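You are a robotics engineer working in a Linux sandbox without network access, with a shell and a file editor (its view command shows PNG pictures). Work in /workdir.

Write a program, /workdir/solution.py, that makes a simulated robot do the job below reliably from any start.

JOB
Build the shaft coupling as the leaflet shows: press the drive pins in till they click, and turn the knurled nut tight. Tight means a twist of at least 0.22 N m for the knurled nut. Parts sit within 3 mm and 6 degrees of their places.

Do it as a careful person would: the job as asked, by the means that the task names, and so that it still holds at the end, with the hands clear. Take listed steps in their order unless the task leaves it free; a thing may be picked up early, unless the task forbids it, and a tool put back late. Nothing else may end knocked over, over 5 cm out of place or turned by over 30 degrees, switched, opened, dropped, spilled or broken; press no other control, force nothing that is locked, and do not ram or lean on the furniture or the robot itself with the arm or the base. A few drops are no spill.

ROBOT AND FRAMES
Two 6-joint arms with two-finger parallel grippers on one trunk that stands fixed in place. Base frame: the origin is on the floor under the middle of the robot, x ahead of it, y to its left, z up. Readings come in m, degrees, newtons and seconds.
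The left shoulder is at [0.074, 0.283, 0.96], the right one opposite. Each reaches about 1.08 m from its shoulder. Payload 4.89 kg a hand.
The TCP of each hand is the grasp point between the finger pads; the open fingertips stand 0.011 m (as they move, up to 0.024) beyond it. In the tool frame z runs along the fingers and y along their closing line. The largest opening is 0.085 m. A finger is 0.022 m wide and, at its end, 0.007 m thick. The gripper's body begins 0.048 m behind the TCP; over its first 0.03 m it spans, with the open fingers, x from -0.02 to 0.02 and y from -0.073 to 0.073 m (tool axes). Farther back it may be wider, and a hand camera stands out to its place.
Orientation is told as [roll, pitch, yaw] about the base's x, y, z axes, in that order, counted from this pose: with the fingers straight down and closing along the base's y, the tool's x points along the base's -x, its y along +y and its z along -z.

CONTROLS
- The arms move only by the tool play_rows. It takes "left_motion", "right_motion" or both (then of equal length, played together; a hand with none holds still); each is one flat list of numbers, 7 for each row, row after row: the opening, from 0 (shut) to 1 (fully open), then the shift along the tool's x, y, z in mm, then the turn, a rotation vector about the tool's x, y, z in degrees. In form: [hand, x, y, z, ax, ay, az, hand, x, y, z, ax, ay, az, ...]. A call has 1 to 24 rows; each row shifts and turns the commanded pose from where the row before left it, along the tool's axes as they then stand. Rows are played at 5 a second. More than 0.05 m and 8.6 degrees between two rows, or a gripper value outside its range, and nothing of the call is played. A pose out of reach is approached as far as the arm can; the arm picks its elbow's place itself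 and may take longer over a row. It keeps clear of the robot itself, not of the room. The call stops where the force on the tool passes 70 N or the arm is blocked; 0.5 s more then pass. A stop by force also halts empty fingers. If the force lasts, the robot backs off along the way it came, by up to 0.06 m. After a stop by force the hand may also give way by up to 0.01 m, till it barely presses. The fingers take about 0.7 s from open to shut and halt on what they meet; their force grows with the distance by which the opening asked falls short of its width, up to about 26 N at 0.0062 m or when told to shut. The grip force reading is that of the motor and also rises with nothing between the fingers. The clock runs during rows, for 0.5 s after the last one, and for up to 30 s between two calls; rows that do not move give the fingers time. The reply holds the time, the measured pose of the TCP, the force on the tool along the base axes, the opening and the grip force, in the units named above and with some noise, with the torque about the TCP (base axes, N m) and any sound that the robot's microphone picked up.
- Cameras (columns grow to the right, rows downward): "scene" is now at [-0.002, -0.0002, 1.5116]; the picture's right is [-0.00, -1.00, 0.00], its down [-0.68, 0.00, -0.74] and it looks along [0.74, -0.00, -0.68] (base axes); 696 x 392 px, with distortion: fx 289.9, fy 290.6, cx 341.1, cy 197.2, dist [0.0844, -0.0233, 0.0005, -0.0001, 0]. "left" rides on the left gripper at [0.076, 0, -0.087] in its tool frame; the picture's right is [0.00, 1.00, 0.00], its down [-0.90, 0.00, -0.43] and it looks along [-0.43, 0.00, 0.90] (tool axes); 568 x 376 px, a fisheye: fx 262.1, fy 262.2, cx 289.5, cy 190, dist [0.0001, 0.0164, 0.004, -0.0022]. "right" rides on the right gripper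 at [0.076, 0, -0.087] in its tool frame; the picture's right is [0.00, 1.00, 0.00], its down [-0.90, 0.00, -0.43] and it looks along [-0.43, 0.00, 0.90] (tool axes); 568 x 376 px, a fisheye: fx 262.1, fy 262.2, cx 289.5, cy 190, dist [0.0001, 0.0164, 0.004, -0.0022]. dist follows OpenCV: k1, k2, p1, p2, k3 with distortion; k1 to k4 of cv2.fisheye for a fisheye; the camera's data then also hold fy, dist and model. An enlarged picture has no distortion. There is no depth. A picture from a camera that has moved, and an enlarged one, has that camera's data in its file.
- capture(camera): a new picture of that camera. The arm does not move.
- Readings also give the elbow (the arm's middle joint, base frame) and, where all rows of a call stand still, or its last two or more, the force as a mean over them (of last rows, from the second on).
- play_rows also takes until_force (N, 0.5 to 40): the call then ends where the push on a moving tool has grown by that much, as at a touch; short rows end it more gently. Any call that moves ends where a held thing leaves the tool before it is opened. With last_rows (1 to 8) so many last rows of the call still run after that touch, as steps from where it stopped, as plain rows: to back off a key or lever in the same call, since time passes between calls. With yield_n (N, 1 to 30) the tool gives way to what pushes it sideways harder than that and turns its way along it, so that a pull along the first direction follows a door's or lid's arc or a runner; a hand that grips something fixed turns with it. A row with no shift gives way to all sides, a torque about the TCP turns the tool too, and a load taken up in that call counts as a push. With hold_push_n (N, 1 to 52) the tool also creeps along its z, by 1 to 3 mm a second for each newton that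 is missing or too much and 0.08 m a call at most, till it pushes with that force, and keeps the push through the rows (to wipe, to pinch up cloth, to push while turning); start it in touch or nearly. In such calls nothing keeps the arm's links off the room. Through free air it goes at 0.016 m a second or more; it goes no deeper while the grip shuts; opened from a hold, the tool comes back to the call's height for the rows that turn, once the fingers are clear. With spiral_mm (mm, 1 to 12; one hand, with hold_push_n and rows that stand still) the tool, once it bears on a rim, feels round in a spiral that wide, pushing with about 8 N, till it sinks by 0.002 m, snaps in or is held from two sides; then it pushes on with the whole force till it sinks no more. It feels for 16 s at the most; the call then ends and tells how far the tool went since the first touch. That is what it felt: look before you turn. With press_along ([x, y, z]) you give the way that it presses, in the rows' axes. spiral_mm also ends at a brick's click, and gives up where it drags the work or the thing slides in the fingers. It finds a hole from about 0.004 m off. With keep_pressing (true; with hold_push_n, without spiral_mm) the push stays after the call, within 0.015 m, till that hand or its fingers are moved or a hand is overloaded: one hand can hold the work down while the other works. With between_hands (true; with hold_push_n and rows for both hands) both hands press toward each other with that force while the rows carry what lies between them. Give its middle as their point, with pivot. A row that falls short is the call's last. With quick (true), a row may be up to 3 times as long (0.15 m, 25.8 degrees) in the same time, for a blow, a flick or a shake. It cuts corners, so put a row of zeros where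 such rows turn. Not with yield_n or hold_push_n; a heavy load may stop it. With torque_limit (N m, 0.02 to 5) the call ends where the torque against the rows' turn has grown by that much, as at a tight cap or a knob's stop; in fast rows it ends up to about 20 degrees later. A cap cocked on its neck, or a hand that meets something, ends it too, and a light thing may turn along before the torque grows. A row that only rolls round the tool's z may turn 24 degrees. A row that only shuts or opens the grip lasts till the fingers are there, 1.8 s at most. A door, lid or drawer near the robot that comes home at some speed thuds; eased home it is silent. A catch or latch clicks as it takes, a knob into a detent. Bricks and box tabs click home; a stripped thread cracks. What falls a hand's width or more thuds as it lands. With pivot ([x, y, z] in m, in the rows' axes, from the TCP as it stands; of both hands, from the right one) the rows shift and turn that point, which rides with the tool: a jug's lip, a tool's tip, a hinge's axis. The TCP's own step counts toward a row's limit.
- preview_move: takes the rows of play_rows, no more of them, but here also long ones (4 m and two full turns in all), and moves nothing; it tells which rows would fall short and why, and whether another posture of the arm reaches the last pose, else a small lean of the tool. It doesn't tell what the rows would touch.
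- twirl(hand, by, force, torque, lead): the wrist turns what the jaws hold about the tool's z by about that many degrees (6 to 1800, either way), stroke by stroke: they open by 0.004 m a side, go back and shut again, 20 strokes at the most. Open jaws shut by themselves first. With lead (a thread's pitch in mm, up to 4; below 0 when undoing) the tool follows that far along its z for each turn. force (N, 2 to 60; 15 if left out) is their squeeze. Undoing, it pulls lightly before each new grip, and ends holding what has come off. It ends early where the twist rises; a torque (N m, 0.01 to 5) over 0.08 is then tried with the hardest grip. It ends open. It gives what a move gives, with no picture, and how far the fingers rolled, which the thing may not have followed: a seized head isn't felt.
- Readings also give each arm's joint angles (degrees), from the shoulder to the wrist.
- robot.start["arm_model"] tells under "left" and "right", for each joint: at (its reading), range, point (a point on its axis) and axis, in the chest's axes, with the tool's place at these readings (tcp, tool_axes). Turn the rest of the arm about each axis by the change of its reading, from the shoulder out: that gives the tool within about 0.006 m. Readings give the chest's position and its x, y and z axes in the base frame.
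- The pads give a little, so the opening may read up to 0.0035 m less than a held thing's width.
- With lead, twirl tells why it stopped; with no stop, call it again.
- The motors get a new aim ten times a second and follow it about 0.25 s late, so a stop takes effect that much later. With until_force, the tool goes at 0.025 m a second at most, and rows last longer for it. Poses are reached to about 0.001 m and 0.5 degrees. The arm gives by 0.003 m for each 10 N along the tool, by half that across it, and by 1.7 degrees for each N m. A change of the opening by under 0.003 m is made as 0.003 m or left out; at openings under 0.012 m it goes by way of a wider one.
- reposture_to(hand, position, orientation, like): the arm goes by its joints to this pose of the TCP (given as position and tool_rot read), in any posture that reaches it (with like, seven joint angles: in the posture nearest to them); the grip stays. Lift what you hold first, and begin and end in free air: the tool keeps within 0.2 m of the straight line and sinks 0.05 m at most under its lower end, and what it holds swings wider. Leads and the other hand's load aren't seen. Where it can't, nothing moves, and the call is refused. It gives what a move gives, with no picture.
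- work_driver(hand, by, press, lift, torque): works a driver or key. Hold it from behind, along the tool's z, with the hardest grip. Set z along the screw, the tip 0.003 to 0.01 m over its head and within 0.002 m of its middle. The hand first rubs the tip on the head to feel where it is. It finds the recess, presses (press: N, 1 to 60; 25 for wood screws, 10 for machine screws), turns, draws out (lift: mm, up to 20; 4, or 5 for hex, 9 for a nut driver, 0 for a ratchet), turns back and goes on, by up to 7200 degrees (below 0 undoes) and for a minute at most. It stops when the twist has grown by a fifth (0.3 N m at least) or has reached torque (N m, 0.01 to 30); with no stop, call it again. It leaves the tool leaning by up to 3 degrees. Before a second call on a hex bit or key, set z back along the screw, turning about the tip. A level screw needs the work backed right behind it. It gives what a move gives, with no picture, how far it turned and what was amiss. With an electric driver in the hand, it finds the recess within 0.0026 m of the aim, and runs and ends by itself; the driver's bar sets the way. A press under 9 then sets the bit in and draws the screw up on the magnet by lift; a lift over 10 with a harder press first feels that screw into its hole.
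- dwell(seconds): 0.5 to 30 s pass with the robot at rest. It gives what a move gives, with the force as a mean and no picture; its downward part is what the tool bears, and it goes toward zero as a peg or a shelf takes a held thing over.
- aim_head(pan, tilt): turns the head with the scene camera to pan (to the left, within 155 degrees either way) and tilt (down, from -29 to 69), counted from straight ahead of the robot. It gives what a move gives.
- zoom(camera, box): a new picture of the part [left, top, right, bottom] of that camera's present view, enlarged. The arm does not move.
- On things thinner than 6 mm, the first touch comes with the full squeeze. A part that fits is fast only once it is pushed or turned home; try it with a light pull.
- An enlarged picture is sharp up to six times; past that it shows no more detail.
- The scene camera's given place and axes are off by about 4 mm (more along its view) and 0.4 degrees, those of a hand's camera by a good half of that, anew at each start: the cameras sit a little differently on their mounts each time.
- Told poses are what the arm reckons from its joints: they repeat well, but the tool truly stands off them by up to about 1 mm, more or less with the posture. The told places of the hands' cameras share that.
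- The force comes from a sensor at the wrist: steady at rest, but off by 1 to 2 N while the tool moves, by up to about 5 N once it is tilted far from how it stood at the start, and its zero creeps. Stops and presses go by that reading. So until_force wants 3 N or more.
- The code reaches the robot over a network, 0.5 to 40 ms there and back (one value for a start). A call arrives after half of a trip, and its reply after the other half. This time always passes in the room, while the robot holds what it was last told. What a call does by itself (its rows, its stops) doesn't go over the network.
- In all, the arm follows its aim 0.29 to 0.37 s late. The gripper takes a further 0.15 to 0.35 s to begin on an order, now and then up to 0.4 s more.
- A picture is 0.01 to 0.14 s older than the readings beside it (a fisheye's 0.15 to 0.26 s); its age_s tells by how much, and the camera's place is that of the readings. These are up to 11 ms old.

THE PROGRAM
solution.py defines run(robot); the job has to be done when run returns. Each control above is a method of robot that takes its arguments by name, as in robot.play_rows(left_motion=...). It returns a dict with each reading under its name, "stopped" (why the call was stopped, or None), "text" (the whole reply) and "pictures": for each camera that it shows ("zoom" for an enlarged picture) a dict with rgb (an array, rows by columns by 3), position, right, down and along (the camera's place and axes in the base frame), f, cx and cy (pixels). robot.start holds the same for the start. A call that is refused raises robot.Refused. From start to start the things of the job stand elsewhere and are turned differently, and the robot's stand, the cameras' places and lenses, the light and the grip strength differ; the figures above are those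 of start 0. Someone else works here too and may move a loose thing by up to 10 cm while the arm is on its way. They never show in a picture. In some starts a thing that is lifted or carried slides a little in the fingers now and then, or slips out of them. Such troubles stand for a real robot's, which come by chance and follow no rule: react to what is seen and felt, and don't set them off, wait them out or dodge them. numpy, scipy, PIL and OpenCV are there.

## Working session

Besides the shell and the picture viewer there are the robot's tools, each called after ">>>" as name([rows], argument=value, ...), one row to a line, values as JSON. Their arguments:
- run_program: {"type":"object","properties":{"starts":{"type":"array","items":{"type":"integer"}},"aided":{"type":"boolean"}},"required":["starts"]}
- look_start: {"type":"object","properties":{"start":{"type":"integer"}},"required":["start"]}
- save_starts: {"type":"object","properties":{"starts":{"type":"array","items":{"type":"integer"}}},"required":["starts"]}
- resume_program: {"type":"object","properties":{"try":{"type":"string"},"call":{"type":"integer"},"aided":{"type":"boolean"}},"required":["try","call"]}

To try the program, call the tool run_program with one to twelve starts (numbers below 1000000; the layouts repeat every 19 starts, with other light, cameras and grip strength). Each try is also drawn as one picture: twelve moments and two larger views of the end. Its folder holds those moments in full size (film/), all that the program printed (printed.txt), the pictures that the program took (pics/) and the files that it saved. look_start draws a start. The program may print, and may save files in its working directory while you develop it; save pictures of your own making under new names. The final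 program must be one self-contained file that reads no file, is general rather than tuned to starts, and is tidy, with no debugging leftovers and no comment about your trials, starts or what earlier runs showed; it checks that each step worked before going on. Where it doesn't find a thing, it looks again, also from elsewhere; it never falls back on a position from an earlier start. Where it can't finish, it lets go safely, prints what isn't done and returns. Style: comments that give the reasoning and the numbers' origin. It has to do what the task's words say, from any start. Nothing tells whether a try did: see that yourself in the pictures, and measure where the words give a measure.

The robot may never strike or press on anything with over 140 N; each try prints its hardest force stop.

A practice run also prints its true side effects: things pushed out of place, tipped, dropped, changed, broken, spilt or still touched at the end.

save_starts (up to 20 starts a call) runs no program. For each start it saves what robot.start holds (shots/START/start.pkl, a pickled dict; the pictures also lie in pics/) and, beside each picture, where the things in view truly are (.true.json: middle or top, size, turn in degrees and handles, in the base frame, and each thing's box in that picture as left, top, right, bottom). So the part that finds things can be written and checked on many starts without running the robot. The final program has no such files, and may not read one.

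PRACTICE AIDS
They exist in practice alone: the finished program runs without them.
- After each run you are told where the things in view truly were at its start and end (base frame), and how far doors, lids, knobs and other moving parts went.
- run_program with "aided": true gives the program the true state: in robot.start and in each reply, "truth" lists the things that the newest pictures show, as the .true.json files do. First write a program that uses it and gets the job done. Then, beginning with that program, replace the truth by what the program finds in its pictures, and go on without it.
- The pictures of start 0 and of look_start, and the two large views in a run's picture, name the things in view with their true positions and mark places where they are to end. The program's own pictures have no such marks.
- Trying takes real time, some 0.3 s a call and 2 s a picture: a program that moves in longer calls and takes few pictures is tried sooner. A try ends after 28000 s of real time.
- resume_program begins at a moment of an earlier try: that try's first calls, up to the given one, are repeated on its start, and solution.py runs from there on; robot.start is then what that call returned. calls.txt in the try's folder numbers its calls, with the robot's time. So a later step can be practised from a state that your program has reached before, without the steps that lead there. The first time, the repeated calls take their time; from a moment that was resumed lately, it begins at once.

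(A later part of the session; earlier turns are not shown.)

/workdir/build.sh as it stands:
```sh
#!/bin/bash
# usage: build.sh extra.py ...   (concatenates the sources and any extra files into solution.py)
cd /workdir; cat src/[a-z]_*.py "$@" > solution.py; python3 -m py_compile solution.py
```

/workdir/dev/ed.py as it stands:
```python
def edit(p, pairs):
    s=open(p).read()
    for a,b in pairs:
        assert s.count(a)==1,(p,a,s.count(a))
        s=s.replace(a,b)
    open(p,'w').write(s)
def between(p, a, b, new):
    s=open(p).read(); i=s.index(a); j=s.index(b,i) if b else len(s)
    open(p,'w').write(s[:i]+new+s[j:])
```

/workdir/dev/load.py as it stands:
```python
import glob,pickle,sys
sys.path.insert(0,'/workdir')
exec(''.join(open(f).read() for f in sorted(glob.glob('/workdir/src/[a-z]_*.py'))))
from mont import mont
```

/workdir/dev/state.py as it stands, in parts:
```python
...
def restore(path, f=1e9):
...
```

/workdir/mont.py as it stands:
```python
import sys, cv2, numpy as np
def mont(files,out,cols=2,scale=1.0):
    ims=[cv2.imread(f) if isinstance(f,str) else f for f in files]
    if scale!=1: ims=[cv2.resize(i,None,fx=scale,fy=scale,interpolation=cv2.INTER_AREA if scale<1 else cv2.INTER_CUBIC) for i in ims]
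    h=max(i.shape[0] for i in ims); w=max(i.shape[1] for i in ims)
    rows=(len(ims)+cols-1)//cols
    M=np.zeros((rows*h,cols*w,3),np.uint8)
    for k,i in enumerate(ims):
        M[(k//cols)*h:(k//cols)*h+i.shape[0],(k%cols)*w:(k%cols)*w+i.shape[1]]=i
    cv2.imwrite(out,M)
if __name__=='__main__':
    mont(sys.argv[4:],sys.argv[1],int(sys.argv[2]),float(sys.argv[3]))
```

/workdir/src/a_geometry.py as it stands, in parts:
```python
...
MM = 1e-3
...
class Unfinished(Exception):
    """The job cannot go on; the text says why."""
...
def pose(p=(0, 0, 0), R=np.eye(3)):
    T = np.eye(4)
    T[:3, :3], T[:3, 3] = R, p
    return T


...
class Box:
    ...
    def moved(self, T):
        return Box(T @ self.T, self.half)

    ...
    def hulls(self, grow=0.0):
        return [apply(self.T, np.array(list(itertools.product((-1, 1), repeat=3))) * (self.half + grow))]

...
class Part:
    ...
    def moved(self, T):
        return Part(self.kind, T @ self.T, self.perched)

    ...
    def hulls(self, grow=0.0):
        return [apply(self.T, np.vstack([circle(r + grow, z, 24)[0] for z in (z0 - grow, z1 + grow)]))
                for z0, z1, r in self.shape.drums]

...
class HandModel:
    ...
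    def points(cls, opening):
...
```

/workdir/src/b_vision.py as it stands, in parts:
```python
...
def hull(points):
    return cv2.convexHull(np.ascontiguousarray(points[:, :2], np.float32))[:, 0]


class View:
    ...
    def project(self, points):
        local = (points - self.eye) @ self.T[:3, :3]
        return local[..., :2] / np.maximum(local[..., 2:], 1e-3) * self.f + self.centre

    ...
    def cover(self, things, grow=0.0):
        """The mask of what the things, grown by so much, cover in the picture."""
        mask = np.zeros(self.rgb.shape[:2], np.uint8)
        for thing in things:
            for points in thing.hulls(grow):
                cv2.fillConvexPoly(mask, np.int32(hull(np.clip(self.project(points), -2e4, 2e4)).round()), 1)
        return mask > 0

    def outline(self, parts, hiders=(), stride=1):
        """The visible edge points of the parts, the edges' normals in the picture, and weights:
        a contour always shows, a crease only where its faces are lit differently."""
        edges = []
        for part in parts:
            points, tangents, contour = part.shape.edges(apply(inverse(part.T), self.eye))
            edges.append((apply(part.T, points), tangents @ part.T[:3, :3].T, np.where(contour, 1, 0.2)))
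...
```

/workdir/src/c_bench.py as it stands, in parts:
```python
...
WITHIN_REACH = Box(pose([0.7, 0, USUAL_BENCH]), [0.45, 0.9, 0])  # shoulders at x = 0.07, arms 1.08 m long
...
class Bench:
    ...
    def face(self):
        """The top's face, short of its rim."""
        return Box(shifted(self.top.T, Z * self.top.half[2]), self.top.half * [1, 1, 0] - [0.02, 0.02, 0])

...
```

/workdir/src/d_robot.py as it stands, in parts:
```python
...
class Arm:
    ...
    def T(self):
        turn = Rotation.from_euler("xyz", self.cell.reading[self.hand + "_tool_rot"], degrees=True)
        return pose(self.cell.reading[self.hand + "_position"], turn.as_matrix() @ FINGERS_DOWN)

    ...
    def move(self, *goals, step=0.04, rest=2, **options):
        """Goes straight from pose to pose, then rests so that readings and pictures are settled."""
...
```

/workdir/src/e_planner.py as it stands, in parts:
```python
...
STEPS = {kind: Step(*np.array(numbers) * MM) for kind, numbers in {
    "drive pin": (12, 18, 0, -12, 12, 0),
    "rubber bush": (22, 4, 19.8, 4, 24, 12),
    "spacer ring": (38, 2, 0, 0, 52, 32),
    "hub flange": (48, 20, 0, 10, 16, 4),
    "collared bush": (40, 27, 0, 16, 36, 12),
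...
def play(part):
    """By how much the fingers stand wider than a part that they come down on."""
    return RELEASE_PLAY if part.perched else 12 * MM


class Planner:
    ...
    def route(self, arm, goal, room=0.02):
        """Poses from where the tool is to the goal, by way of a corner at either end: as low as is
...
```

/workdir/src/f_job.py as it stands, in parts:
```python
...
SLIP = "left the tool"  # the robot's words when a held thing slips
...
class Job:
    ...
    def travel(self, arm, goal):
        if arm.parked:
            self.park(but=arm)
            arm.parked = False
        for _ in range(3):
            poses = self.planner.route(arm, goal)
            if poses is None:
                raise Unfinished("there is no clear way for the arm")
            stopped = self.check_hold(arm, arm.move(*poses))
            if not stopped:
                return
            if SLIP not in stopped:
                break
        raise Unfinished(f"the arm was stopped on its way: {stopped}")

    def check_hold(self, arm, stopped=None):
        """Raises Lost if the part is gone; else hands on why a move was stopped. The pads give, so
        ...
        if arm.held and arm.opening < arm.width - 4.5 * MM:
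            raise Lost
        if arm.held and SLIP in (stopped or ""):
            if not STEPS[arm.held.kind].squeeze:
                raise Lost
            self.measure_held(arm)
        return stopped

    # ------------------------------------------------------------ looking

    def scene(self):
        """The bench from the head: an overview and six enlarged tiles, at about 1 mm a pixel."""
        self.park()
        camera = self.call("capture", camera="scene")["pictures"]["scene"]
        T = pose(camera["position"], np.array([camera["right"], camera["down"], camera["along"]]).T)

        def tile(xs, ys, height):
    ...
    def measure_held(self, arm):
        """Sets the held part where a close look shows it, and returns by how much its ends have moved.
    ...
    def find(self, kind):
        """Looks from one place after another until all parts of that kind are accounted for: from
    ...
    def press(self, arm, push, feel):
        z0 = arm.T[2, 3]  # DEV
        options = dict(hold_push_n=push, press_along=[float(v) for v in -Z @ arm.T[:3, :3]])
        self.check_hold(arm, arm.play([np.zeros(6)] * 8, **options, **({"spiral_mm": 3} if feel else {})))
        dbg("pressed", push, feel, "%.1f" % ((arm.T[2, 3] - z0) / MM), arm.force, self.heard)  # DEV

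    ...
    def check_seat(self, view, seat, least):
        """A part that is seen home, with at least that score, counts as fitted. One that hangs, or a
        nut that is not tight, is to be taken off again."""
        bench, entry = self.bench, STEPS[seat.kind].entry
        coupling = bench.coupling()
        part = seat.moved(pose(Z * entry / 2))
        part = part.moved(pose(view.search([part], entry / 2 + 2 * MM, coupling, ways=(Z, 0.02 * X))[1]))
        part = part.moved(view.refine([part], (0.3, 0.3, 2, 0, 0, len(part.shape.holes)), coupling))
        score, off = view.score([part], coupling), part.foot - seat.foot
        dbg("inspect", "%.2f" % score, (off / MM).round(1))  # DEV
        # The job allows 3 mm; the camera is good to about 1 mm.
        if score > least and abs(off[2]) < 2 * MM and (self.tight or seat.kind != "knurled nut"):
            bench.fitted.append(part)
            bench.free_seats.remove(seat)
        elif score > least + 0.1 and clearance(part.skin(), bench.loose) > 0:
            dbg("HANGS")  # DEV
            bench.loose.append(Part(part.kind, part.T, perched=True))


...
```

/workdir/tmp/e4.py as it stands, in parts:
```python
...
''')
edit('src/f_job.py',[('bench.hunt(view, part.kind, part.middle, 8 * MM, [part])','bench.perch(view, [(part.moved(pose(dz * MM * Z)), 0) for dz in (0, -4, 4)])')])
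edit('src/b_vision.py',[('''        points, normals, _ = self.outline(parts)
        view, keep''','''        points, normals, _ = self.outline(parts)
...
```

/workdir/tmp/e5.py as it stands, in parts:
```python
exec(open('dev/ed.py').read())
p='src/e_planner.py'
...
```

```bash
cd /workdir && python3 dev/summary.py 18 | cut -c1-180; grep -h twirl runs/018_*/log.txt | cut -c1-120; ls runs/018_start3/film
```

```text
##### 018_start1 layout 1 [347 796s The coupling is built, and its nut has been turned to 0.33 N m.
   [182 330s] == rubber bush left tilt 0 cost 0.8 [0.727 0.392 
     [197 359s] * play_rows stopped in row 9 (left hand): the held thing left the tool; the commanded pose is now the measured one [] []
     [198 359s] held 0.57 [-0.6 0.5 -2.5] [-0.2 0.3 -0. ]
   [202 364s] == rubber bush left tilt 0 cost 1.0 [0.624 0.22  
     [207 378s] * play_rows stopped in row 1 (left hand): the held thing left the tool; the commanded pose is now the measured one [] []
##### 018_start3 layout 3 [390 876s The coupling is built, and its nut has been turned to 0.33 N m.
     [39 74s] scene [6, 6, 1, 1, 1, 1, 1] [('drive pin',  ([0.779, 0.098, 0.747]),  ([-0.06, 0.99, -0.09])), ('drive pin',  ([0.913, 0.021, 0.747]),  ([ 0.99, 0.05, -0.09]))] stran
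     [39 74s] == drive pin right tilt 125 cost 13.1 [0.913 0.021 0.747] SPOT [ 0.659 -0.193 0.749]
     [41 83s] sight 0.33 [0.914 0.021 0.747] [ 0.8 -0.2 0. ] [ 1. 0.02 -0.09] ('err',  ([ 0.8, 1.2, -0.9]))
     [56 111s] == drive pin left tilt -60 cost 7.7 [0.779 0.098 0.747] 
     [78 153s] == drive pin right tilt -50 cost 6.9 [ 0.64 -0.2 0.747] 
   [176 326s] == rubber bush right tilt 20 cost 3.0 [ 0.962 -0.
     [184 354s] * play_rows stopped in row 1 (right hand): the held thing left the tool; the commanded pose is now the measured one [] []
   [232 438s] == rubber bush left tilt 0 cost 1.0 [0.635 0.032 
     [234 442s] sight 0.32 [0.635 0.032 0.75 ] [0. 0. 0.] [0. 0. 1.] ('err',  ([-2.1, 1.3, -0.6]))
     [237 449s] * play_rows stopped in row 1 (left hand): the held thing left the tool; the commanded pose is now the measured one [] []
   [251 468s] == rubber bush left tilt 0 cost 1.0 [ 0.64  -0.01
     [253 473s] sight 0.34 [ 0.64 -0.013 0.75 ] [0. 0. 0.] [0. 0. 1.] ('err',  ([-1.9, 0.7, -0.6]))
     [256 480s] * play_rows stopped in row 1 (left hand): the held thing left the tool; the commanded pose is now the measured one [] []
   [307 570s] == hub flange right tilt 0 cost 1.5 [ 0.876 -0.24
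     [309 574s] not there
     [310 574s] around [0, 0, 0, 1, 1, 1, 1] [] strange [ ([ 0.58, -0.2 , 0.75])]
   [328 607s] == collared bush right tilt 0 cost 2.0 [ 0.746 -0
     [355 646s] scene [0, 0, 0, 0, 0, 1, 1] [] strange []
##### 018_start12 layout 12 [377 852s The coupling is built, and its nut has been turned to 0.33 N m.
     [39 78s] scene [6, 6, 1, 1, 1, 1, 1] [('drive pin',  ([0.693, 0.093, 0.747]),  ([-0.99, 0.06, -0.09]))] strange []
     [39 78s] == drive pin right tilt -50 cost 5.7 [0.693 0.093 0.747] 
     [41 84s] sight 0.38 [0.695 0.092 0.747] [ 1.8 -0.2 0. ] [-1. 0.02 -0.09] ('err',  ([ 1.2, -0.7, 0.2]))
   [187 333s] == rubber bush left tilt 0 cost 0.7 [0.781 0.457 
     [192 345s] * play_rows stopped in row 1 (left hand): the held thing left the tool; the commanded pose is now the measured one [] []
   [310 563s] == thick washer right tilt 10 cost 2.6 [ 0.885 -0
     [315 575s] BAD GRIP
   [317 578s] == thick washer right tilt 10 cost 2.6 [ 0.884 -0
     [320 582s] not there
     [321 582s] around [0, 0, 0, 0, 0, 1, 1] [] strange [ ([0.6 , 0.24, 0.75])]
     [338 609s] == knurled nut right tilt 30 cost 3.9 [ 1.054 -0.237 0.748] SPOT [ 0.7 -0.08 0.74]
##### 018_start18 layout 18 [477 999s The coupling is built, and its nut has been turned to 0.33 N m.
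     [39 78s] scene [6, 6, 1, 1, 1, 1, 1] [('drive pin',  ([0.856, 0.088, 0.747]),  ([ 0.01, 1. , -0.09]))] strange []
     [39 78s] == drive pin left tilt -60 cost 7.3 [0.856 0.088 0.747] 
     [60 122s] inspect 0.83 [ 0.5 -0.2 -1.5]
   [79 153s] == drive pin left tilt 10 cost 1.6 [0.904 0.034 0.
     [87 169s] * play_rows stopped in row 17 (left hand): the held thing left the tool; the commanded pose is now the measured one [] []
     [87 169s] LOST at [ 0.792 -0.073 0.824]
     [92 177s] around [3, 6, 1, 1, 1, 1, 1] [] strange []
     [102 185s] scene [3, 6, 1, 1, 1, 1, 1] [] strange []
     [105 193s] inspect 0.13 [-0.2 -0. -3.9]
     [105 193s] inspect 0.22 [-0.3 0.1 13.5]
     [105 193s] inspect 0.14 [0.2 0. 6.4]
     [105 193s] inspect 0.13 [-0.1 -0. 1.1]
     [105 193s] find [4, 6, 1, 1, 1, 1, 1] [('drive pin',  ([ 0.793, -0.066, 0.78 ]),  ([ 0.03, -0.01, 1. ]))] strange []
   [105 193s] == drive pin right tilt 0 cost 0.3 [ 0.793 -0.066
     [107 201s] sight 0.41 [ 0.792 -0.07 0.783] [-1.3 -3.7 2.8] [0.04 0.03 1. ] ('err',  ([-1.3, -0.9, 3.7]))
     [114 212s] held 0.60 [-2.1 -0.2 3.6] [0.3 2.6 0. ]
     [122 221s] pressed 22 False -5.5 [-3.9 -0.1 19.2] 
     [123 229s] pressed 30 True -6.6 [-3.9 -0.8 2.6] heard: snap
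   [145 266s] == drive pin right tilt 10 cost 1.8 [0.712 0.23  
     [154 286s] held 0.68 [ 2.5 -0.7 5.4] [ 0.4 -0.3 -0.1]
   [184 333s] == rubber bush left tilt 20 cost 2.9 [1.002 0.277
     [192 357s] * play_rows stopped in row 1 (left hand): the held thing left the tool; the commanded pose is now the measured one [] []
   [205 376s] == rubber bush left tilt 0 cost 0.8 [0.879 0.38  
     [218 398s] * play_rows stopped in row 7 (left hand): the held thing left the tool; the commanded pose is now the measured one [] []
     [219 398s] held 0.52 [-2.4 0.3 2.7] [ 0.1 -2.7 -0. ]
     [223 403s] inspect 0.53 [-0.2 0.1 7.8]
     [223 403s] HANGS
   [223 403s] == rubber bush left tilt 0 cost 0.3 [ 0.791 -0.02
     [232 416s] held 0.56 [ 1.9 0. -6.5] [ 0. -22. -0.]
     [235 424s] held 0.87 [ 2.5 -0.2 -3.5] [ 0. -0.6 0. ]
   [244 434s] == rubber bush left tilt 0 cost 1.2 [0.779 0.343 
     [249 448s] * play_rows stopped in row 1 (left hand): the held thing left the tool; the commanded pose is now the measured one [] []
   [262 466s] == rubber bush left tilt 10 cost 2.6 [0.689 0.274
     [270 487s] * play_rows stopped in row 18 (left hand): the held thing left the tool; the commanded pose is now the measured one ['heard: thud'] []
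     [271 487s] held not seen 0.25
     [271 487s] LOST at [ 0.806 -0.035 0.919]
     [276 495s] around [0, 2, 1, 1, 1, 1, 1] [] strange []
     [286 503s] scene [0, 3, 1, 1, 1, 1, 1] [] strange []
   [286 503s] == rubber bush right tilt 0 cost 1.4 [0.677 0.153
     [289 514s] sight 0.23 [0.677 0.153 0.751] [0. 0. 0.] [0. 0. 1.] ('err',  ([-2.5, -0.8, -0.3]))
     [292 522s] * play_rows stopped in row 1 (right hand): the held thing left the tool; the commanded pose is now the measured one [] []
     [296 530s] held 0.82 [-2.2 -1. 0. ] [-0.1 0. -0. ]
   [306 542s] == rubber bush right tilt 0 cost 1.2 [0.682 0.062
     [318 568s] * play_rows stopped in row 7 (right hand): the held thing left the tool; the commanded pose is now the measured one [] []
     [323 573s] inspect 0.65 [ 0.4 0.1 11.9]
     [323 573s] HANGS
   [323 573s] == rubber bush right tilt 0 cost 1.0 [ 0.869 -0.0
     [325 576s] no plan after sight
   [325 576s] == rubber bush right tilt -10 cost 1.7 [ 0.87  -0
     [341 605s] pressed 10 True -29.3 [2.7 0.9 1. ] 
   [412 733s] == thick washer right tilt 0 cost 1.3 [ 0.878 -0.
     [419 746s] * play_rows stopped in row 6 (right hand): the held thing left the tool; the commanded pose is now the measured one [] []
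     [419 746s] LOST at [ 0.877 -0.211 0.815]
     [424 754s] around [0, 0, 0, 0, 0, 1, 1] [] strange [ ([0.62, 0.07, 0.75])]
     [442 782s] == knurled nut right tilt 20 cost 2.6 [ 0.998 -0.239 0.748] SPOT [ 0.79 -0.26 0.74]
[342 686s] twirl 1080.0 None
[343 754s] twirl 970.0 None
[344 793s] twirl 207.0 the twist at the wrist rose to the torque asked for
[372 742s] twirl 1020.0 None
[373 811s] twirl 900.0 None
[374 848s] twirl 252.0 the twist at the wrist rose to the torque asked for
[472 894s] twirl 1080.0 None
[473 959s] twirl 900.0 None
[474 996s] twirl 202.0 the twist at the wrist rose to the torque asked for
[385 770s] twirl 1080.0 None
[386 837s] twirl 910.0 None
[387 873s] twirl 181.0 the twist at the wrist rose to the torque asked for
00_0s.png
01_35s.png
02_64s.png
03_109s.png
04_160s.png
05_201s.png
06_285s.png
07_357s.png
08_492s.png
09_646s.png
10_770s.png
11_884s.png
```

View /workdir/runs/018_start3/film.png

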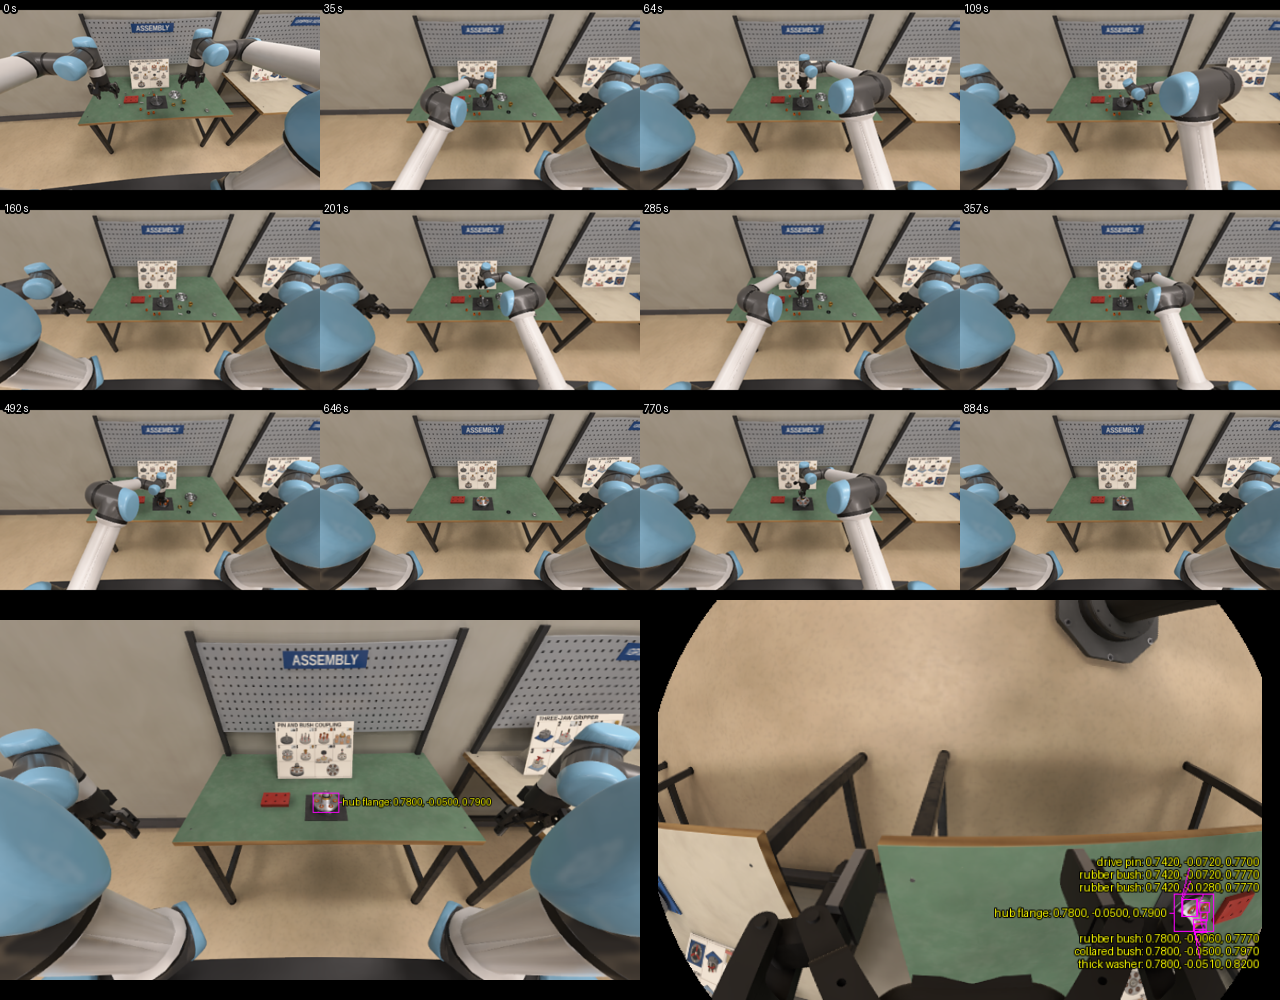

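```bash
cd /workdir && cat > tmp/t.py <<'EOF'
exec(open('dev/state.py').read())
for f in ('018_start3/s0234_sight','018_start18/s0289_sight','018_start3/s0041_sight','018_start12/s0041_sight'):
    job,v=restore('runs/%s.pkl'%f); b=job.bench
    print(f,v.cover([b.face()]).mean(),v.cover([WITHIN_REACH]).mean(),v.cover([b.leaflet],4*MM).mean(),v.cover(v.hiders,4*MM).mean(), v.cover([b.mat]).mean(), v.cover([b.rack]).mean())
EOF
python3 tmp/t.py; python3 mont.py tmp/m.png 4 0.62 runs/018_start3/v0234_sight.jpg runs/018_start3/v0041_sight.jpg runs/018_start12/v0041_sight.jpg runs/018_start18/v0105_find.jpg runs/018_start18/v0219_held.jpg runs/018_start18/v0223_inspect.jpg runs/018_start18/v0232_held.jpg runs/018_start18/v0323_inspect.jpg
```

```text
018_start3/s0234_sight 0.0 1.0 0.0 0.05458986312239635 0.10532074489188653 0.0
018_start18/s0289_sight 0.012134869073596509 1.0 0.0 0.03728178932751438 0.0 0.0
018_start3/s0041_sight 1.0 1.0 0.05621404483237453 0.006090681412418171 0.18588511704026978 0.0
018_start12/s0041_sight 0.743019738147193 1.0 0.000455638762150367 0.013049246181313232 0.2552382959730212 0.0
```

View /workdir/tmp/m.png

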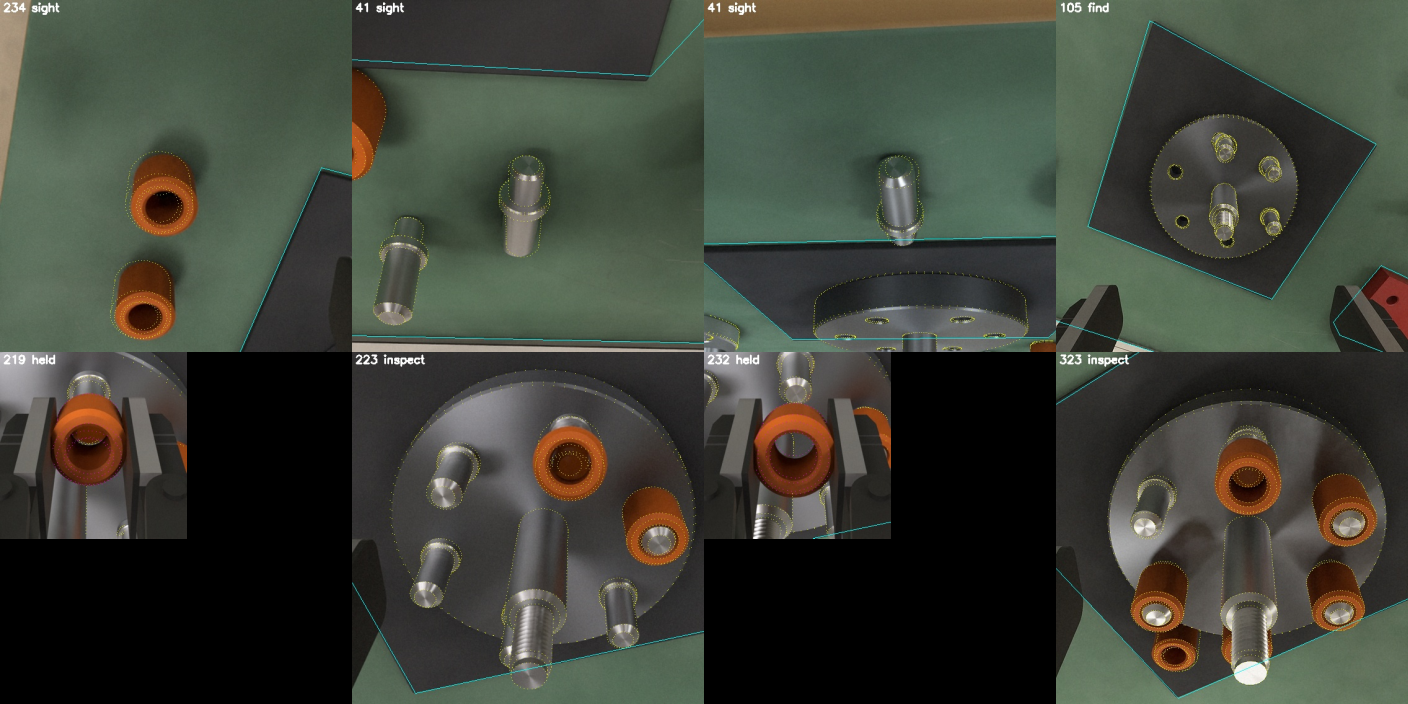

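```bash
cd /workdir && cat > tmp/e6.py <<'EOF'
exec(open('dev/ed.py').read())
edit('src/b_vision.py',[('''            for points in thing.hulls(grow):
                cv2.fillConvexPoly(mask, np.int32(hull(np.clip(self.project(points), -2e4, 2e4)).round()), 1)
''','''            for points in thing.hulls(grow):
                # What reaches behind the camera is cut off 1 cm before it.
                depth = (points - self.eye) @ self.T[:3, 2] - 0.01
                front = depth > 0
                share = depth[front, None] / (depth[front, None] - depth[~front])
                cuts = points[front, None] + (points[~front] - points[front, None]) * share[..., None]
                if front.any():
                    pixels = self.project(np.vstack([points[front], cuts.reshape(-1, 3)]))
                    cv2.fillConvexPoly(mask, np.int32(hull(pixels).round()), 1)
''')])
p='src/f_job.py'
between(p,'        for _ in range(3):\n            poses = self.planner.route(arm, goal)','    # ------------------------------------------------------------ looking','''
        def go():
            poses = self.planner.route(arm, goal)
            if poses is None:
                raise Unfinished("there is no clear way for the arm")
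            return arm.move(*poses)

        if stopped := self.carry(arm, go):
            raise Unfinished(f"the arm was stopped on its way: {stopped}")

    def carry(self, arm, move):
        """Makes a move, and returns why it was stopped; raises Lost if the held part is gone. The pads
        give, so the opening reads up to 3.5 mm under a held part's width. The soft bush is held so
        lightly that the robot may take it for slipped; if a look shows it there, the move goes on."""
        for _ in range(4):
            stopped = move()
            slipped = arm.held and SLIP in (stopped or "")
            if arm.held and arm.opening < arm.width - 4.5 * MM or slipped and not STEPS[arm.held.kind].squeeze:
                raise Lost
            if not slipped:
                break
            self.measure_held(arm)
        return stopped

    def shift(self, arm, goal, **options):
        """Carries the held part straight to a pose."""
        return self.carry(arm, lambda: arm.move(goal, **options))

''')
s=open(p).read()
import re
s=s.replace('self.check_hold(arm, arm.play([np.zeros(6)] * 8, **options, **({"spiral_mm": 3} if feel else {})))','self.carry(arm, lambda: arm.play([np.zeros(6)] * 8, **options, **({"spiral_mm": 3} if feel else {})))')
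out=''
while True:
    i=s.find('self.check_hold(arm, arm.move(')
    if i<0: break
    j=i+len('self.check_hold(arm, arm.move('); d=1; k=j
    while d: d+={'(':1,')':-1}.get(s[k],0); k+=1
    assert s[k]==')'
    out+=s[:i]+'self.shift(arm, '+s[j:k]; s=s[k+1:]
open(p,'w').write(out+s)
edit(p,[('''        if score > least and abs(off[2]) < 2 * MM and (self.tight or seat.kind != "knurled nut"):
            bench.fitted.append(part)
''','''        if score > least and off[2] < 2 * MM and (self.tight or seat.kind != "knurled nut"):
            bench.fitted.append(part.moved(pose(-off[2] * Z)))
''')])
EOF
python3 tmp/e6.py && grep -n "check_hold\|self.shift(" src/f_job.py | cut -c1-170; ./build.sh dev/debug.py; python3 tmp/t.py; python3 dev/t_survey.py 2>&1 | tail -12 | cut -c1-200
```

```text
380:        self.shift(arm, above, step=0.01, rest=0)
413:            self.shift(arm, shifted(T, planner.approach(place) * Z), step=0.01)
441:        self.shift(arm, shifted(T, 3 * MM * Z), step=5 * MM, rest=0, until_force=8)
465:            self.shift(arm, pose([*T[:2, 3], arm.T[2, 3]], T[:3, :3]), step=0.02, rest=0)
467:        if self.shift(arm, mouth, step=5 * MM, rest=1, until_force=8) and left() > entry + 6 * MM:
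471:        stopped = self.shift(arm, shifted(T, (short or -1 * MM) * Z), step=2.5 * MM, rest=0, until_force=5)
018_start3/s0234_sight 0.8459569033921841 1.0 0.0 0.05458986312239635 0.10532074489188653 0.0
018_start18/s0289_sight 0.8088238940686372 1.0 0.0 0.03728178932751438 0.0 0.0
018_start3/s0041_sight 1.0 1.0 0.05621404483237453 0.006090681412418171 0.17226864709383058 0.0
018_start12/s0041_sight 0.743019738147193 1.0 0.000455638762150367 0.013049246181313232 0.2552382959730212 0.0
13 t 0.9 2.2 base [ 0.777 -0.051  0.762] 29.8 0.56 mat [199. 176.   4.] [-0.    0.   -0.02] rack [134.  86.  20.] leaflet [ 10. 425. 305.] lean 29.7 yaw -2.9 top [ 0.92 -0.05  0.72] [1.29 0.69 0.03]
  counts ok strange [] err mean [-2.2 -0.7  0. ] max dev [2.7 3.3 0.5]
  counts ok strange [] err mean [-0.3 -1.8  0. ] max dev [2.6 5.3 0.5]
15 t 0.8 2.2 base [ 0.831 -0.003  0.762] 29.7 0.63 mat [176. 200.   4.] [-0.    0.   -0.02] rack [ 85. 134.  20.] leaflet [ 10. 427. 307.] lean 30.5 yaw -0.8 top [ 0.98 -0.    0.72] [1.3  0.7  0.03]
  counts ok strange [] err mean [ 1.1 -2.5  0. ] max dev [3.1 1.4 0.5]
  counts ok strange [] err mean [-0. -2.  0.] max dev [3.7 2.9 0.5]
17 t 0.8 1.6 base [ 0.836 -0.051  0.762] -29.4 0.6 mat [178. 202.   4.] [ 0.    0.   -0.02] rack [ 85. 134.  20.] leaflet [ 10. 431. 310.] lean 30.9 yaw 3.9 top [ 0.99 -0.06  0.72] [0.71 1.31 0.03]
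  counts ok strange [] err mean [ 5.  -1.7  0. ] max dev [6.9 5.1 0.5]
  counts ok strange [] err mean [ 2.  -1.1  0. ] max dev [5.6 4.7 0.5]
18 t 0.8 2.2 base [ 0.836 -0.056  0.762] -29.7 0.63 mat [179. 200.   4.] [-0.   -0.   -0.02] rack [134.  85.  20.] leaflet [ 10. 429. 308.] lean 30.1 yaw 1.6 top [ 0.99 -0.06  0.72] [0.71 1.31 0.03]
  counts ok strange [] err mean [ 4.9 -6.2  0.1] max dev [5.7 1.5 0.5]
  counts ok strange [] err mean [ 1.1 -1.4  0.1] max dev [4.6 2.3 0.5]
```

>>> run_program(starts=[192,194,195,196,197,198,199,200], aided=true)

```text
start 192: the program ran to its end; ended at 810 s after 374 calls; force stops 0; side effects: none; picture: runs/019_start192/film.png
truly, at the start (base frame, m): rubber bush middle [0.674, 0.058, 0.751], turned -47.0 degrees; rubber bush middle [0.991, 0.139, 0.751], turned -115.0 degrees; rubber bush middle [0.737, 0.077, 0.751], turned -88.0 degrees; rubber bush middle [0.809, 0.259, 0.751], turned -140.0 degrees; rubber bush middle [0.91, -0.108, 0.751], turned 87.0 degrees; rubber bush middle [0.912, 0.099, 0.751], turned 141.0 degrees; spacer ring middle [0.846, -0.425, 0.745], turned -58.0 degrees; hub flange middle [0.876, -0.275, 0.758], turned -99.0 degrees; collared bush middle [0.62, -0.136, 0.759], turned 57.0 degrees; thick washer middle [0.717, -0.363, 0.744], turned -26.0 degrees; drive pin middle [0.617, -0.069, 0.76], turned -82.0 degrees; drive pin middle [0.865, 0.253, 0.76], turned 107.0 degrees; drive pin middle [0.687, -0.217, 0.76], turned 60.0 degrees; drive pin middle [0.662, 0.242, 0.76], turned 71.0 degrees; drive pin middle [0.936, -0.005, 0.76], turned -24.0 degrees; drive pin middle [0.667, 0.337, 0.76], turned -112.0 degrees
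truly, at the end (base frame, m): rubber bush middle [0.818, -0.122, 0.777], turned -130.0 degrees; rubber bush middle [0.742, -0.078, 0.777], turned -132.0 degrees; rubber bush middle [0.818, -0.078, 0.777], turned -146.0 degrees; rubber bush middle [0.742, -0.122, 0.777], turned -99.0 degrees; rubber bush middle [0.78, -0.144, 0.777], turned 82.0 degrees; rubber bush middle [0.78, -0.056, 0.777], turned 82.0 degrees; spacer ring middle [0.78, -0.1, 0.767], turned -17.0 degrees; hub flange middle [0.78, -0.1, 0.79], turned -90.0 degrees; collared bush middle [0.78, -0.1, 0.797], turned 55.0 degrees; thick washer middle [0.717, -0.363, 0.744], turned -26.0 degrees; drive pin middle [0.818, -0.122, 0.77], turned -142.0 degrees; drive pin middle [0.742, -0.078, 0.77], turned 152.0 degrees; drive pin middle [0.78, -0.144, 0.77], turned 15.0 degrees; drive pin middle [0.818, -0.078, 0.77], turned 25.0 degrees; drive pin middle [0.742, -0.122, 0.77], turned -24.0 degrees; drive pin middle [0.78, -0.056, 0.77], turned -173.0 degrees
The coupling is built, and its nut has been turned to 0.33 N m.

start 194: the program ran to its end; ended at 921 s after 444 calls; force stops 0; side effects: none; picture: runs/019_start194/film.png
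truly, at the start (base frame, m): rubber bush middle [0.926, 0.232, 0.751], turned 95.0 degrees; rubber bush middle [0.638, -0.046, 0.751], turned 137.0 degrees; rubber bush middle [0.618, 0.191, 0.751], turned 121.0 degrees; rubber bush middle [0.907, 0.138, 0.751], turned 137.0 degrees; rubber bush middle [0.822, 0.359, 0.751], turned -73.0 degrees; rubber bush middle [0.644, 0.371, 0.751], turned 136.0 degrees; spacer ring middle [0.659, -0.188, 0.745], turned -171.0 degrees; hub flange middle [0.862, -0.267, 0.758], turned 161.0 degrees; collared bush middle [0.827, -0.123, 0.759], turned -178.0 degrees; thick washer middle [0.643, -0.343, 0.744], turned 14.0 degrees; drive pin middle [0.878, 0.397, 0.76], turned -12.0 degrees; drive pin middle [0.708, 0.22, 0.76], turned 59.0 degrees; drive pin middle [0.939, 0.067, 0.76], turned 156.0 degrees; drive pin middle [0.931, -0.113, 0.76], turned 147.0 degrees; drive pin middle [0.95, 0.024, 0.76], turned -33.0 degrees; drive pin middle [0.731, 0.292, 0.76], turned 8.0 degrees
truly, at the end (base frame, m): rubber bush middle [0.78, -0.044, 0.777], turned 8.0 degrees; rubber bush middle [0.819, 0.022, 0.777], turned 140.0 degrees; rubber bush middle [0.78, 0.044, 0.777], turned 97.0 degrees; rubber bush middle [0.742, -0.022, 0.777], turned -7.0 degrees; rubber bush middle [0.818, -0.022, 0.777], turned -98.0 degrees; rubber bush middle [0.742, 0.022, 0.777], turned 105.0 degrees; spacer ring middle [0.78, 0.0, 0.767], turned -157.0 degrees; hub flange middle [0.78, 0.0, 0.79], turned 149.0 degrees; collared bush middle [0.78, 0.0, 0.797], turned -163.0 degrees; thick washer middle [0.78, 0.0, 0.82], turned 44.0 degrees; drive pin middle [0.78, 0.044, 0.77], turned -73.0 degrees; drive pin middle [0.818, -0.022, 0.77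], turned 164.0 degrees; drive pin middle [0.742, 0.022, 0.77], turned 156.0 degrees; drive pin middle [0.78, -0.044, 0.77], turned 178.0 degrees; drive pin middle [0.742, -0.022, 0.77], turned -32.0 degrees; drive pin middle [0.818, 0.022, 0.77], turned -67.0 degrees
The coupling is built, and its nut has been turned to 0.33 N m.

start 195: the program ran to its end; ended at 862 s after 394 calls; force stops 0; side effects: none; picture: runs/019_start195/film.png
truly, at the start (base frame, m): rubber bush middle [0.621, 0.007, 0.751], turned -76.0 degrees; rubber bush middle [0.62, 0.057, 0.751], turned -73.0 degrees; rubber bush middle [0.911, -0.046, 0.751], turned -106.0 degrees; rubber bush middle [0.815, 0.183, 0.751], turned 101.0 degrees; rubber bush middle [0.736, 0.322, 0.751], turned 130.0 degrees; rubber bush middle [0.932, 0.166, 0.751], turned -67.0 degrees; spacer ring middle [0.819, -0.368, 0.745], turned -157.0 degrees; hub flange middle [0.792, -0.188, 0.758], turned -108.0 degrees; collared bush middle [0.65, -0.252, 0.759], turned -53.0 degrees; thick washer middle [0.669, -0.331, 0.744], turned 92.0 degrees; drive pin middle [0.601, 0.184, 0.76], turned 88.0 degrees; drive pin middle [0.935, 0.1, 0.76], turned 46.0 degrees; drive pin middle [0.64, 0.232, 0.76], turned -91.0 degrees; drive pin middle [0.645, 0.429, 0.76], turned -165.0 degrees; drive pin middle [0.669, 0.022, 0.76], turned -82.0 degrees; drive pin middle [0.643, 0.379, 0.76], turned 162.0 degrees
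truly, at the end (base frame, m): rubber bush middle [0.818, 0.072, 0.777], turned 31.0 degrees; rubber bush middle [0.818, 0.028, 0.777], turned -28.0 degrees; rubber bush middle [0.742, 0.028, 0.777], turned -98.0 degrees; rubber bush middle [0.78, 0.094, 0.777], turned 68.0 degrees; rubber bush middle [0.78, 0.006, 0.777], turned 102.0 degrees; rubber bush middle [0.742, 0.072, 0.777], turned -81.0 degrees; spacer ring middle [0.78, 0.05, 0.767], turned -160.0 degrees; hub flange middle [0.78, 0.05, 0.79], turned -90.0 degrees; collared bush middle [0.78, 0.05, 0.797], turned -38.0 degrees; thick washer middle [0.78, 0.05, 0.82], turned 122.0 degrees; drive pin middle [0.78, 0.094, 0.77], turned 132.0 degrees; drive pin middle [0.742, 0.072, 0.77], turned 46.0 degrees; drive pin middle [0.742, 0.028, 0.77], turned -106.0 degrees; drive pin middle [0.818, 0.028, 0.77], turned 165.0 degrees; drive pin middle [0.78, 0.006, 0.77], turned -68.0 degrees; drive pin middle [0.818, 0.072, 0.77], turned -167.0 degrees
The coupling is built, and its nut has been turned to 0.33 N m.

start 196: the program ran to its end; ended at 1248 s after 721 calls; force stops 0; side effects: none; picture: runs/019_start196/film.png
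truly, at the start (base frame, m): rubber bush middle [0.859, 0.454, 0.751], turned -87.0 degrees; rubber bush middle [0.731, 0.017, 0.751], turned 134.0 degrees; rubber bush middle [1.024, 0.055, 0.751], turned 167.0 degrees; rubber bush middle [0.941, 0.411, 0.751], turned -101.0 degrees; rubber bush middle [0.717, 0.08, 0.751], turned -97.0 degrees; rubber bush middle [0.729, 0.261, 0.751], turned 159.0 degrees; spacer ring middle [0.893, -0.273, 0.745], turned 72.0 degrees; hub flange middle [0.918, -0.157, 0.758], turned -101.0 degrees; collared bush middle [0.758, -0.074, 0.759], turned 179.0 degrees; thick washer middle [0.748, -0.324, 0.744], turned -178.0 degrees; drive pin middle [1.031, -0.026, 0.76], turned 132.0 degrees; drive pin middle [0.901, 0.422, 0.76], turned 3.0 degrees; drive pin middle [1.028, 0.307, 0.76], turned -154.0 degrees; drive pin middle [0.774, 0.207, 0.76], turned 40.0 degrees; drive pin middle [0.72, 0.158, 0.76], turned 21.0 degrees; drive pin middle [0.737, 0.351, 0.76], turned -146.0 degrees
truly, at the end (base frame, m): rubber bush middle [0.88, 0.094, 0.777], turned 29.0 degrees; rubber bush middle [0.918, 0.028, 0.777], turned 172.0 degrees; rubber bush middle [0.842, 0.072, 0.777], turned 173.0 degrees; rubber bush middle [0.842, 0.028, 0.777], turned -154.0 degrees; rubber bush middle [0.918, 0.072, 0.777], turned 173.0 degrees; rubber bush middle [0.905, -0.083, 0.75], turned -138.0 degrees; spacer ring middle [0.88, 0.05, 0.767], turned 54.0 degrees; hub flange middle [0.88, 0.049, 0.79], turned 150.0 degrees; collared bush middle [0.88, 0.05, 0.797], turned 177.0 degrees; thick washer middle [0.88, 0.05, 0.82], turned -163.0 degrees; drive pin middle [0.88, 0.094, 0.77], turned -86.0 degrees; drive pin middle [0.842, 0.072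, 0.77], turned -170.0 degrees; drive pin middle [0.918, 0.072, 0.77], turned -34.0 degrees; drive pin middle [0.918, 0.028, 0.77], turned 140.0 degrees; drive pin middle [0.88, 0.006, 0.77], turned -147.0 degrees; knurled nut middle [0.76, 0.221, 0.748], turned -11.0 degrees
Stopped: Unfinished('a knurled nut would not go in')
Not done: 1 x knurled nut

start 197: the program ran to its end; ended at 803 s after 358 calls; force stops 0; side effects: none; picture: runs/019_start197/film.png
truly, at the start (base frame, m): rubber bush middle [0.592, 0.111, 0.751], turned -92.0 degrees; rubber bush middle [0.648, 0.063, 0.751], turned -56.0 degrees; rubber bush middle [0.702, 0.089, 0.751], turned 11.0 degrees; rubber bush middle [0.707, 0.163, 0.751], turned 75.0 degrees; rubber bush middle [0.958, -0.051, 0.751], turned 142.0 degrees; rubber bush middle [0.84, 0.359, 0.751], turned 11.0 degrees; spacer ring middle [0.614, -0.147, 0.745], turned 114.0 degrees; hub flange middle [0.891, -0.237, 0.758], turned -166.0 degrees; collared bush middle [0.661, -0.212, 0.759], turned 18.0 degrees; thick washer middle [0.644, -0.469, 0.744], turned -6.0 degrees; drive pin middle [0.829, 0.097, 0.76], turned -53.0 degrees; drive pin middle [0.747, 0.294, 0.76], turned -91.0 degrees; drive pin middle [0.62, 0.244, 0.76], turned 165.0 degrees; drive pin middle [0.914, 0.155, 0.76], turned 60.0 degrees; drive pin middle [0.744, 0.092, 0.76], turned -122.0 degrees; drive pin middle [0.956, 0.238, 0.76], turned -81.0 degrees
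truly, at the end (base frame, m): rubber bush middle [0.78, -0.094, 0.777], turned -52.0 degrees; rubber bush middle [0.818, -0.072, 0.777], turned -159.0 degrees; rubber bush middle [0.818, -0.028, 0.777], turned 83.0 degrees; rubber bush middle [0.78, -0.006, 0.777], turned 5.0 degrees; rubber bush middle [0.742, -0.072, 0.777], turned 124.0 degrees; rubber bush middle [0.742, -0.028, 0.777], turned 3.0 degrees; spacer ring middle [0.78, -0.05, 0.767], turned 111.0 degrees; hub flange middle [0.78, -0.05, 0.79], turned -150.0 degrees; collared bush middle [0.78, -0.05, 0.797], turned 35.0 degrees; thick washer middle [0.78, -0.05, 0.82], turned 24.0 degrees; drive pin middle [0.78, -0.094, 0.77], turned -7.0 degrees; drive pin middle [0.78, -0.006, 0.77], turned -166.0 degrees; drive pin middle [0.742, -0.072, 0.77], turned 89.0 degrees; drive pin middle [0.818, -0.028, 0.77], turned 46.0 degrees; drive pin middle [0.818, -0.072, 0.77], turned 163.0 degrees; drive pin middle [0.742, -0.028, 0.77], turned -97.0 degrees
The coupling is built, and its nut has been turned to 0.33 N m.

start 198: the program ran to its end; ended at 862 s after 394 calls; force stops 0; side effects: none; picture: runs/019_start198/film.png
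truly, at the start (base frame, m): rubber bush middle [0.664, 0.319, 0.751], turned -45.0 degrees; rubber bush middle [0.647, 0.368, 0.751], turned 134.0 degrees; rubber bush middle [0.637, 0.155, 0.751], turned 89.0 degrees; rubber bush middle [0.712, 0.31, 0.751], turned 100.0 degrees; rubber bush middle [0.748, 0.518, 0.751], turned 83.0 degrees; rubber bush middle [0.67, 0.429, 0.751], turned -22.0 degrees; spacer ring middle [0.639, 0.001, 0.745], turned 92.0 degrees; hub flange middle [0.843, -0.177, 0.758], turned -86.0 degrees; collared bush middle [0.675, -0.273, 0.759], turned 39.0 degrees; thick washer middle [0.818, -0.057, 0.744], turned -62.0 degrees; drive pin middle [0.693, 0.263, 0.76], turned 135.0 degrees; drive pin middle [0.738, 0.184, 0.764], turned 167.0 degrees; drive pin middle [0.952, 0.357, 0.76], turned -66.0 degrees; drive pin middle [0.892, 0.226, 0.76], turned -97.0 degrees; drive pin middle [0.609, 0.24, 0.76], turned 21.0 degrees; drive pin middle [0.624, 0.064, 0.76], turned 111.0 degrees
truly, at the end (base frame, m): rubber bush middle [0.818, 0.122, 0.777], turned -54.0 degrees; rubber bush middle [0.742, 0.078, 0.777], turned 31.0 degrees; rubber bush middle [0.742, 0.122, 0.777], turned 85.0 degrees; rubber bush middle [0.818, 0.078, 0.777], turned 37.0 degrees; rubber bush middle [0.78, 0.144, 0.777], turned 57.0 degrees; rubber bush middle [0.78, 0.056, 0.777], turned -46.0 degrees; spacer ring middle [0.78, 0.1, 0.767], turned 103.0 degrees; hub flange middle [0.78, 0.1, 0.79], turned -89.0 degrees; collared bush middle [0.78, 0.1, 0.797], turned 57.0 degrees; thick washer middle [0.78, 0.1, 0.82], turned 84.0 degrees; drive pin middle [0.818, 0.078, 0.77], turned 119.0 degrees; drive pin middle [0.78, 0.144, 0.77], turned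 -133.0 degrees; drive pin middle [0.742, 0.122, 0.77], turned -66.0 degrees; drive pin middle [0.742, 0.078, 0.77], turned -112.0 degrees; drive pin middle [0.818, 0.122, 0.77], turned 66.0 degrees; drive pin middle [0.78, 0.056, 0.77], turned 123.0 degrees
The coupling is built, and its nut has been turned to 0.33 N m.

start 199: the program ran to its end; ended at 555 s after 330 calls; force stops 0; side effects: none; picture: runs/019_start199/film.png
truly, at the start (base frame, m): rubber bush middle [0.646, 0.357, 0.751], turned -166.0 degrees; rubber bush middle [0.788, 0.131, 0.751], turned -137.0 degrees; rubber bush middle [0.693, 0.133, 0.751], turned 138.0 degrees; rubber bush middle [0.798, 0.426, 0.751], turned 113.0 degrees; rubber bush middle [0.705, 0.339, 0.751], turned -5.0 degrees; rubber bush middle [0.737, 0.296, 0.751], turned 142.0 degrees; spacer ring middle [0.672, -0.159, 0.745], turned 134.0 degrees; hub flange middle [0.706, -0.422, 0.758], turned 79.0 degrees; collared bush middle [0.638, 0.037, 0.759], turned -141.0 degrees; thick washer middle [0.811, -0.212, 0.744], turned -10.0 degrees; drive pin middle [0.888, 0.122, 0.76], turned -55.0 degrees; drive pin middle [0.721, 0.221, 0.76], turned 77.0 degrees; drive pin middle [0.939, 0.246, 0.76], turned 133.0 degrees; drive pin middle [0.838, 0.129, 0.76], turned -106.0 degrees; drive pin middle [0.927, 0.035, 0.76], turned 167.0 degrees; drive pin middle [0.753, 0.185, 0.76], turned -73.0 degrees
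truly, at the end (base frame, m): rubber bush middle [0.775, -0.024, 0.772], turned -177.0 degrees; rubber bush middle [0.742, -0.022, 0.777], turned 150.0 degrees; rubber bush middle [0.818, 0.022, 0.777], turned -146.0 degrees; rubber bush middle [0.78, 0.044, 0.777], turned 82.0 degrees; rubber bush middle [0.742, 0.022, 0.777], turned -25.0 degrees; rubber bush middle [0.818, -0.022, 0.777], turned 115.0 degrees; spacer ring middle [0.672, -0.159, 0.745], turned 134.0 degrees; hub flange middle [0.706, -0.422, 0.758], turned 79.0 degrees; collared bush middle [0.638, 0.037, 0.759], turned -141.0 degrees; thick washer middle [0.811, -0.212, 0.744], turned -10.0 degrees; drive pin middle [0.78, -0.044, 0.77], turned -10.0 degrees; drive pin middle [0.818, -0.022, 0.77], turned 76.0 degrees; drive pin middle [0.742, 0.022, 0.77], turned 119.0 degrees; drive pin middle [0.742, -0.022, 0.77], turned -116.0 degrees; drive pin middle [0.78, 0.044, 0.77], turned 167.0 degrees; drive pin middle [0.818, 0.022, 0.77], turned -28.0 degrees
Stopped: Unfinished('no rubber bush is to be seen where a hand can take it')
Not done: 1 x rubber bush, 1 x spacer ring, 1 x hub flange, 1 x collared bush, 1 x thick washer, 1 x knurled nut

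start 200: the program ran to its end; ended at 83 s after 41 calls; force stops 0; side effects: none; picture: runs/019_start200/film.png
truly, at the start (base frame, m): rubber bush middle [0.894, 0.087, 0.751], turned 102.0 degrees; rubber bush middle [0.623, -0.047, 0.751], turned 50.0 degrees; rubber bush middle [0.767, 0.295, 0.751], turned 154.0 degrees; rubber bush middle [0.641, 0.144, 0.751], turned 76.0 degrees; rubber bush middle [0.794, 0.381, 0.751], turned 128.0 degrees; rubber bush middle [0.968, 0.134, 0.751], turned 34.0 degrees; spacer ring middle [0.848, -0.414, 0.745], turned -8.0 degrees; hub flange middle [0.883, -0.255, 0.758], turned 179.0 degrees; collared bush middle [0.638, -0.106, 0.759], turned -142.0 degrees; thick washer middle [0.691, -0.255, 0.744], turned -43.0 degrees; drive pin middle [0.828, 0.306, 0.747], turned -154.0 degrees; drive pin middle [0.784, 0.089, 0.76], turned 69.0 degrees; drive pin middle [0.702, 0.241, 0.76], turned -131.0 degrees; drive pin middle [0.726, 0.097, 0.76], turned 10.0 degrees; drive pin middle [0.948, -0.024, 0.76], turned 176.0 degrees; drive pin middle [0.924, -0.07, 0.76], turned -37.0 degrees
truly, at the end (base frame, m): rubber bush middle [0.894, 0.087, 0.751], turned 102.0 degrees; rubber bush middle [0.623, -0.047, 0.751], turned 50.0 degrees; rubber bush middle [0.767, 0.295, 0.751], turned 154.0 degrees; rubber bush middle [0.641, 0.144, 0.751], turned 76.0 degrees; rubber bush middle [0.794, 0.381, 0.751], turned 128.0 degrees; rubber bush middle [0.968, 0.134, 0.751], turned 34.0 degrees; spacer ring middle [0.848, -0.414, 0.745], turned -8.0 degrees; hub flange middle [0.883, -0.255, 0.758], turned 179.0 degrees; collared bush middle [0.638, -0.106, 0.759], turned -142.0 degrees;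 thick washer middle [0.691, -0.255, 0.744], turned -43.0 degrees; drive pin middle [0.828, 0.306, 0.747], turned -154.0 degrees; drive pin middle [0.784, 0.089, 0.76], turned 69.0 degrees; drive pin middle [0.702, 0.241, 0.76], turned -131.0 degrees; drive pin middle [0.726, 0.097, 0.76], turned 10.0 degrees; drive pin middle [0.948, -0.024, 0.76], turned 176.0 degrees; drive pin middle [0.924, -0.07, 0.76], turned -37.0 degrees
Stopped: Unfinished('the base flange is not where the cameras see it')
Not done: 6 x drive pin, 6 x rubber bush, 1 x spacer ring, 1 x hub flange, 1 x collared bush, 1 x thick washer, 1 x knurled nut
```

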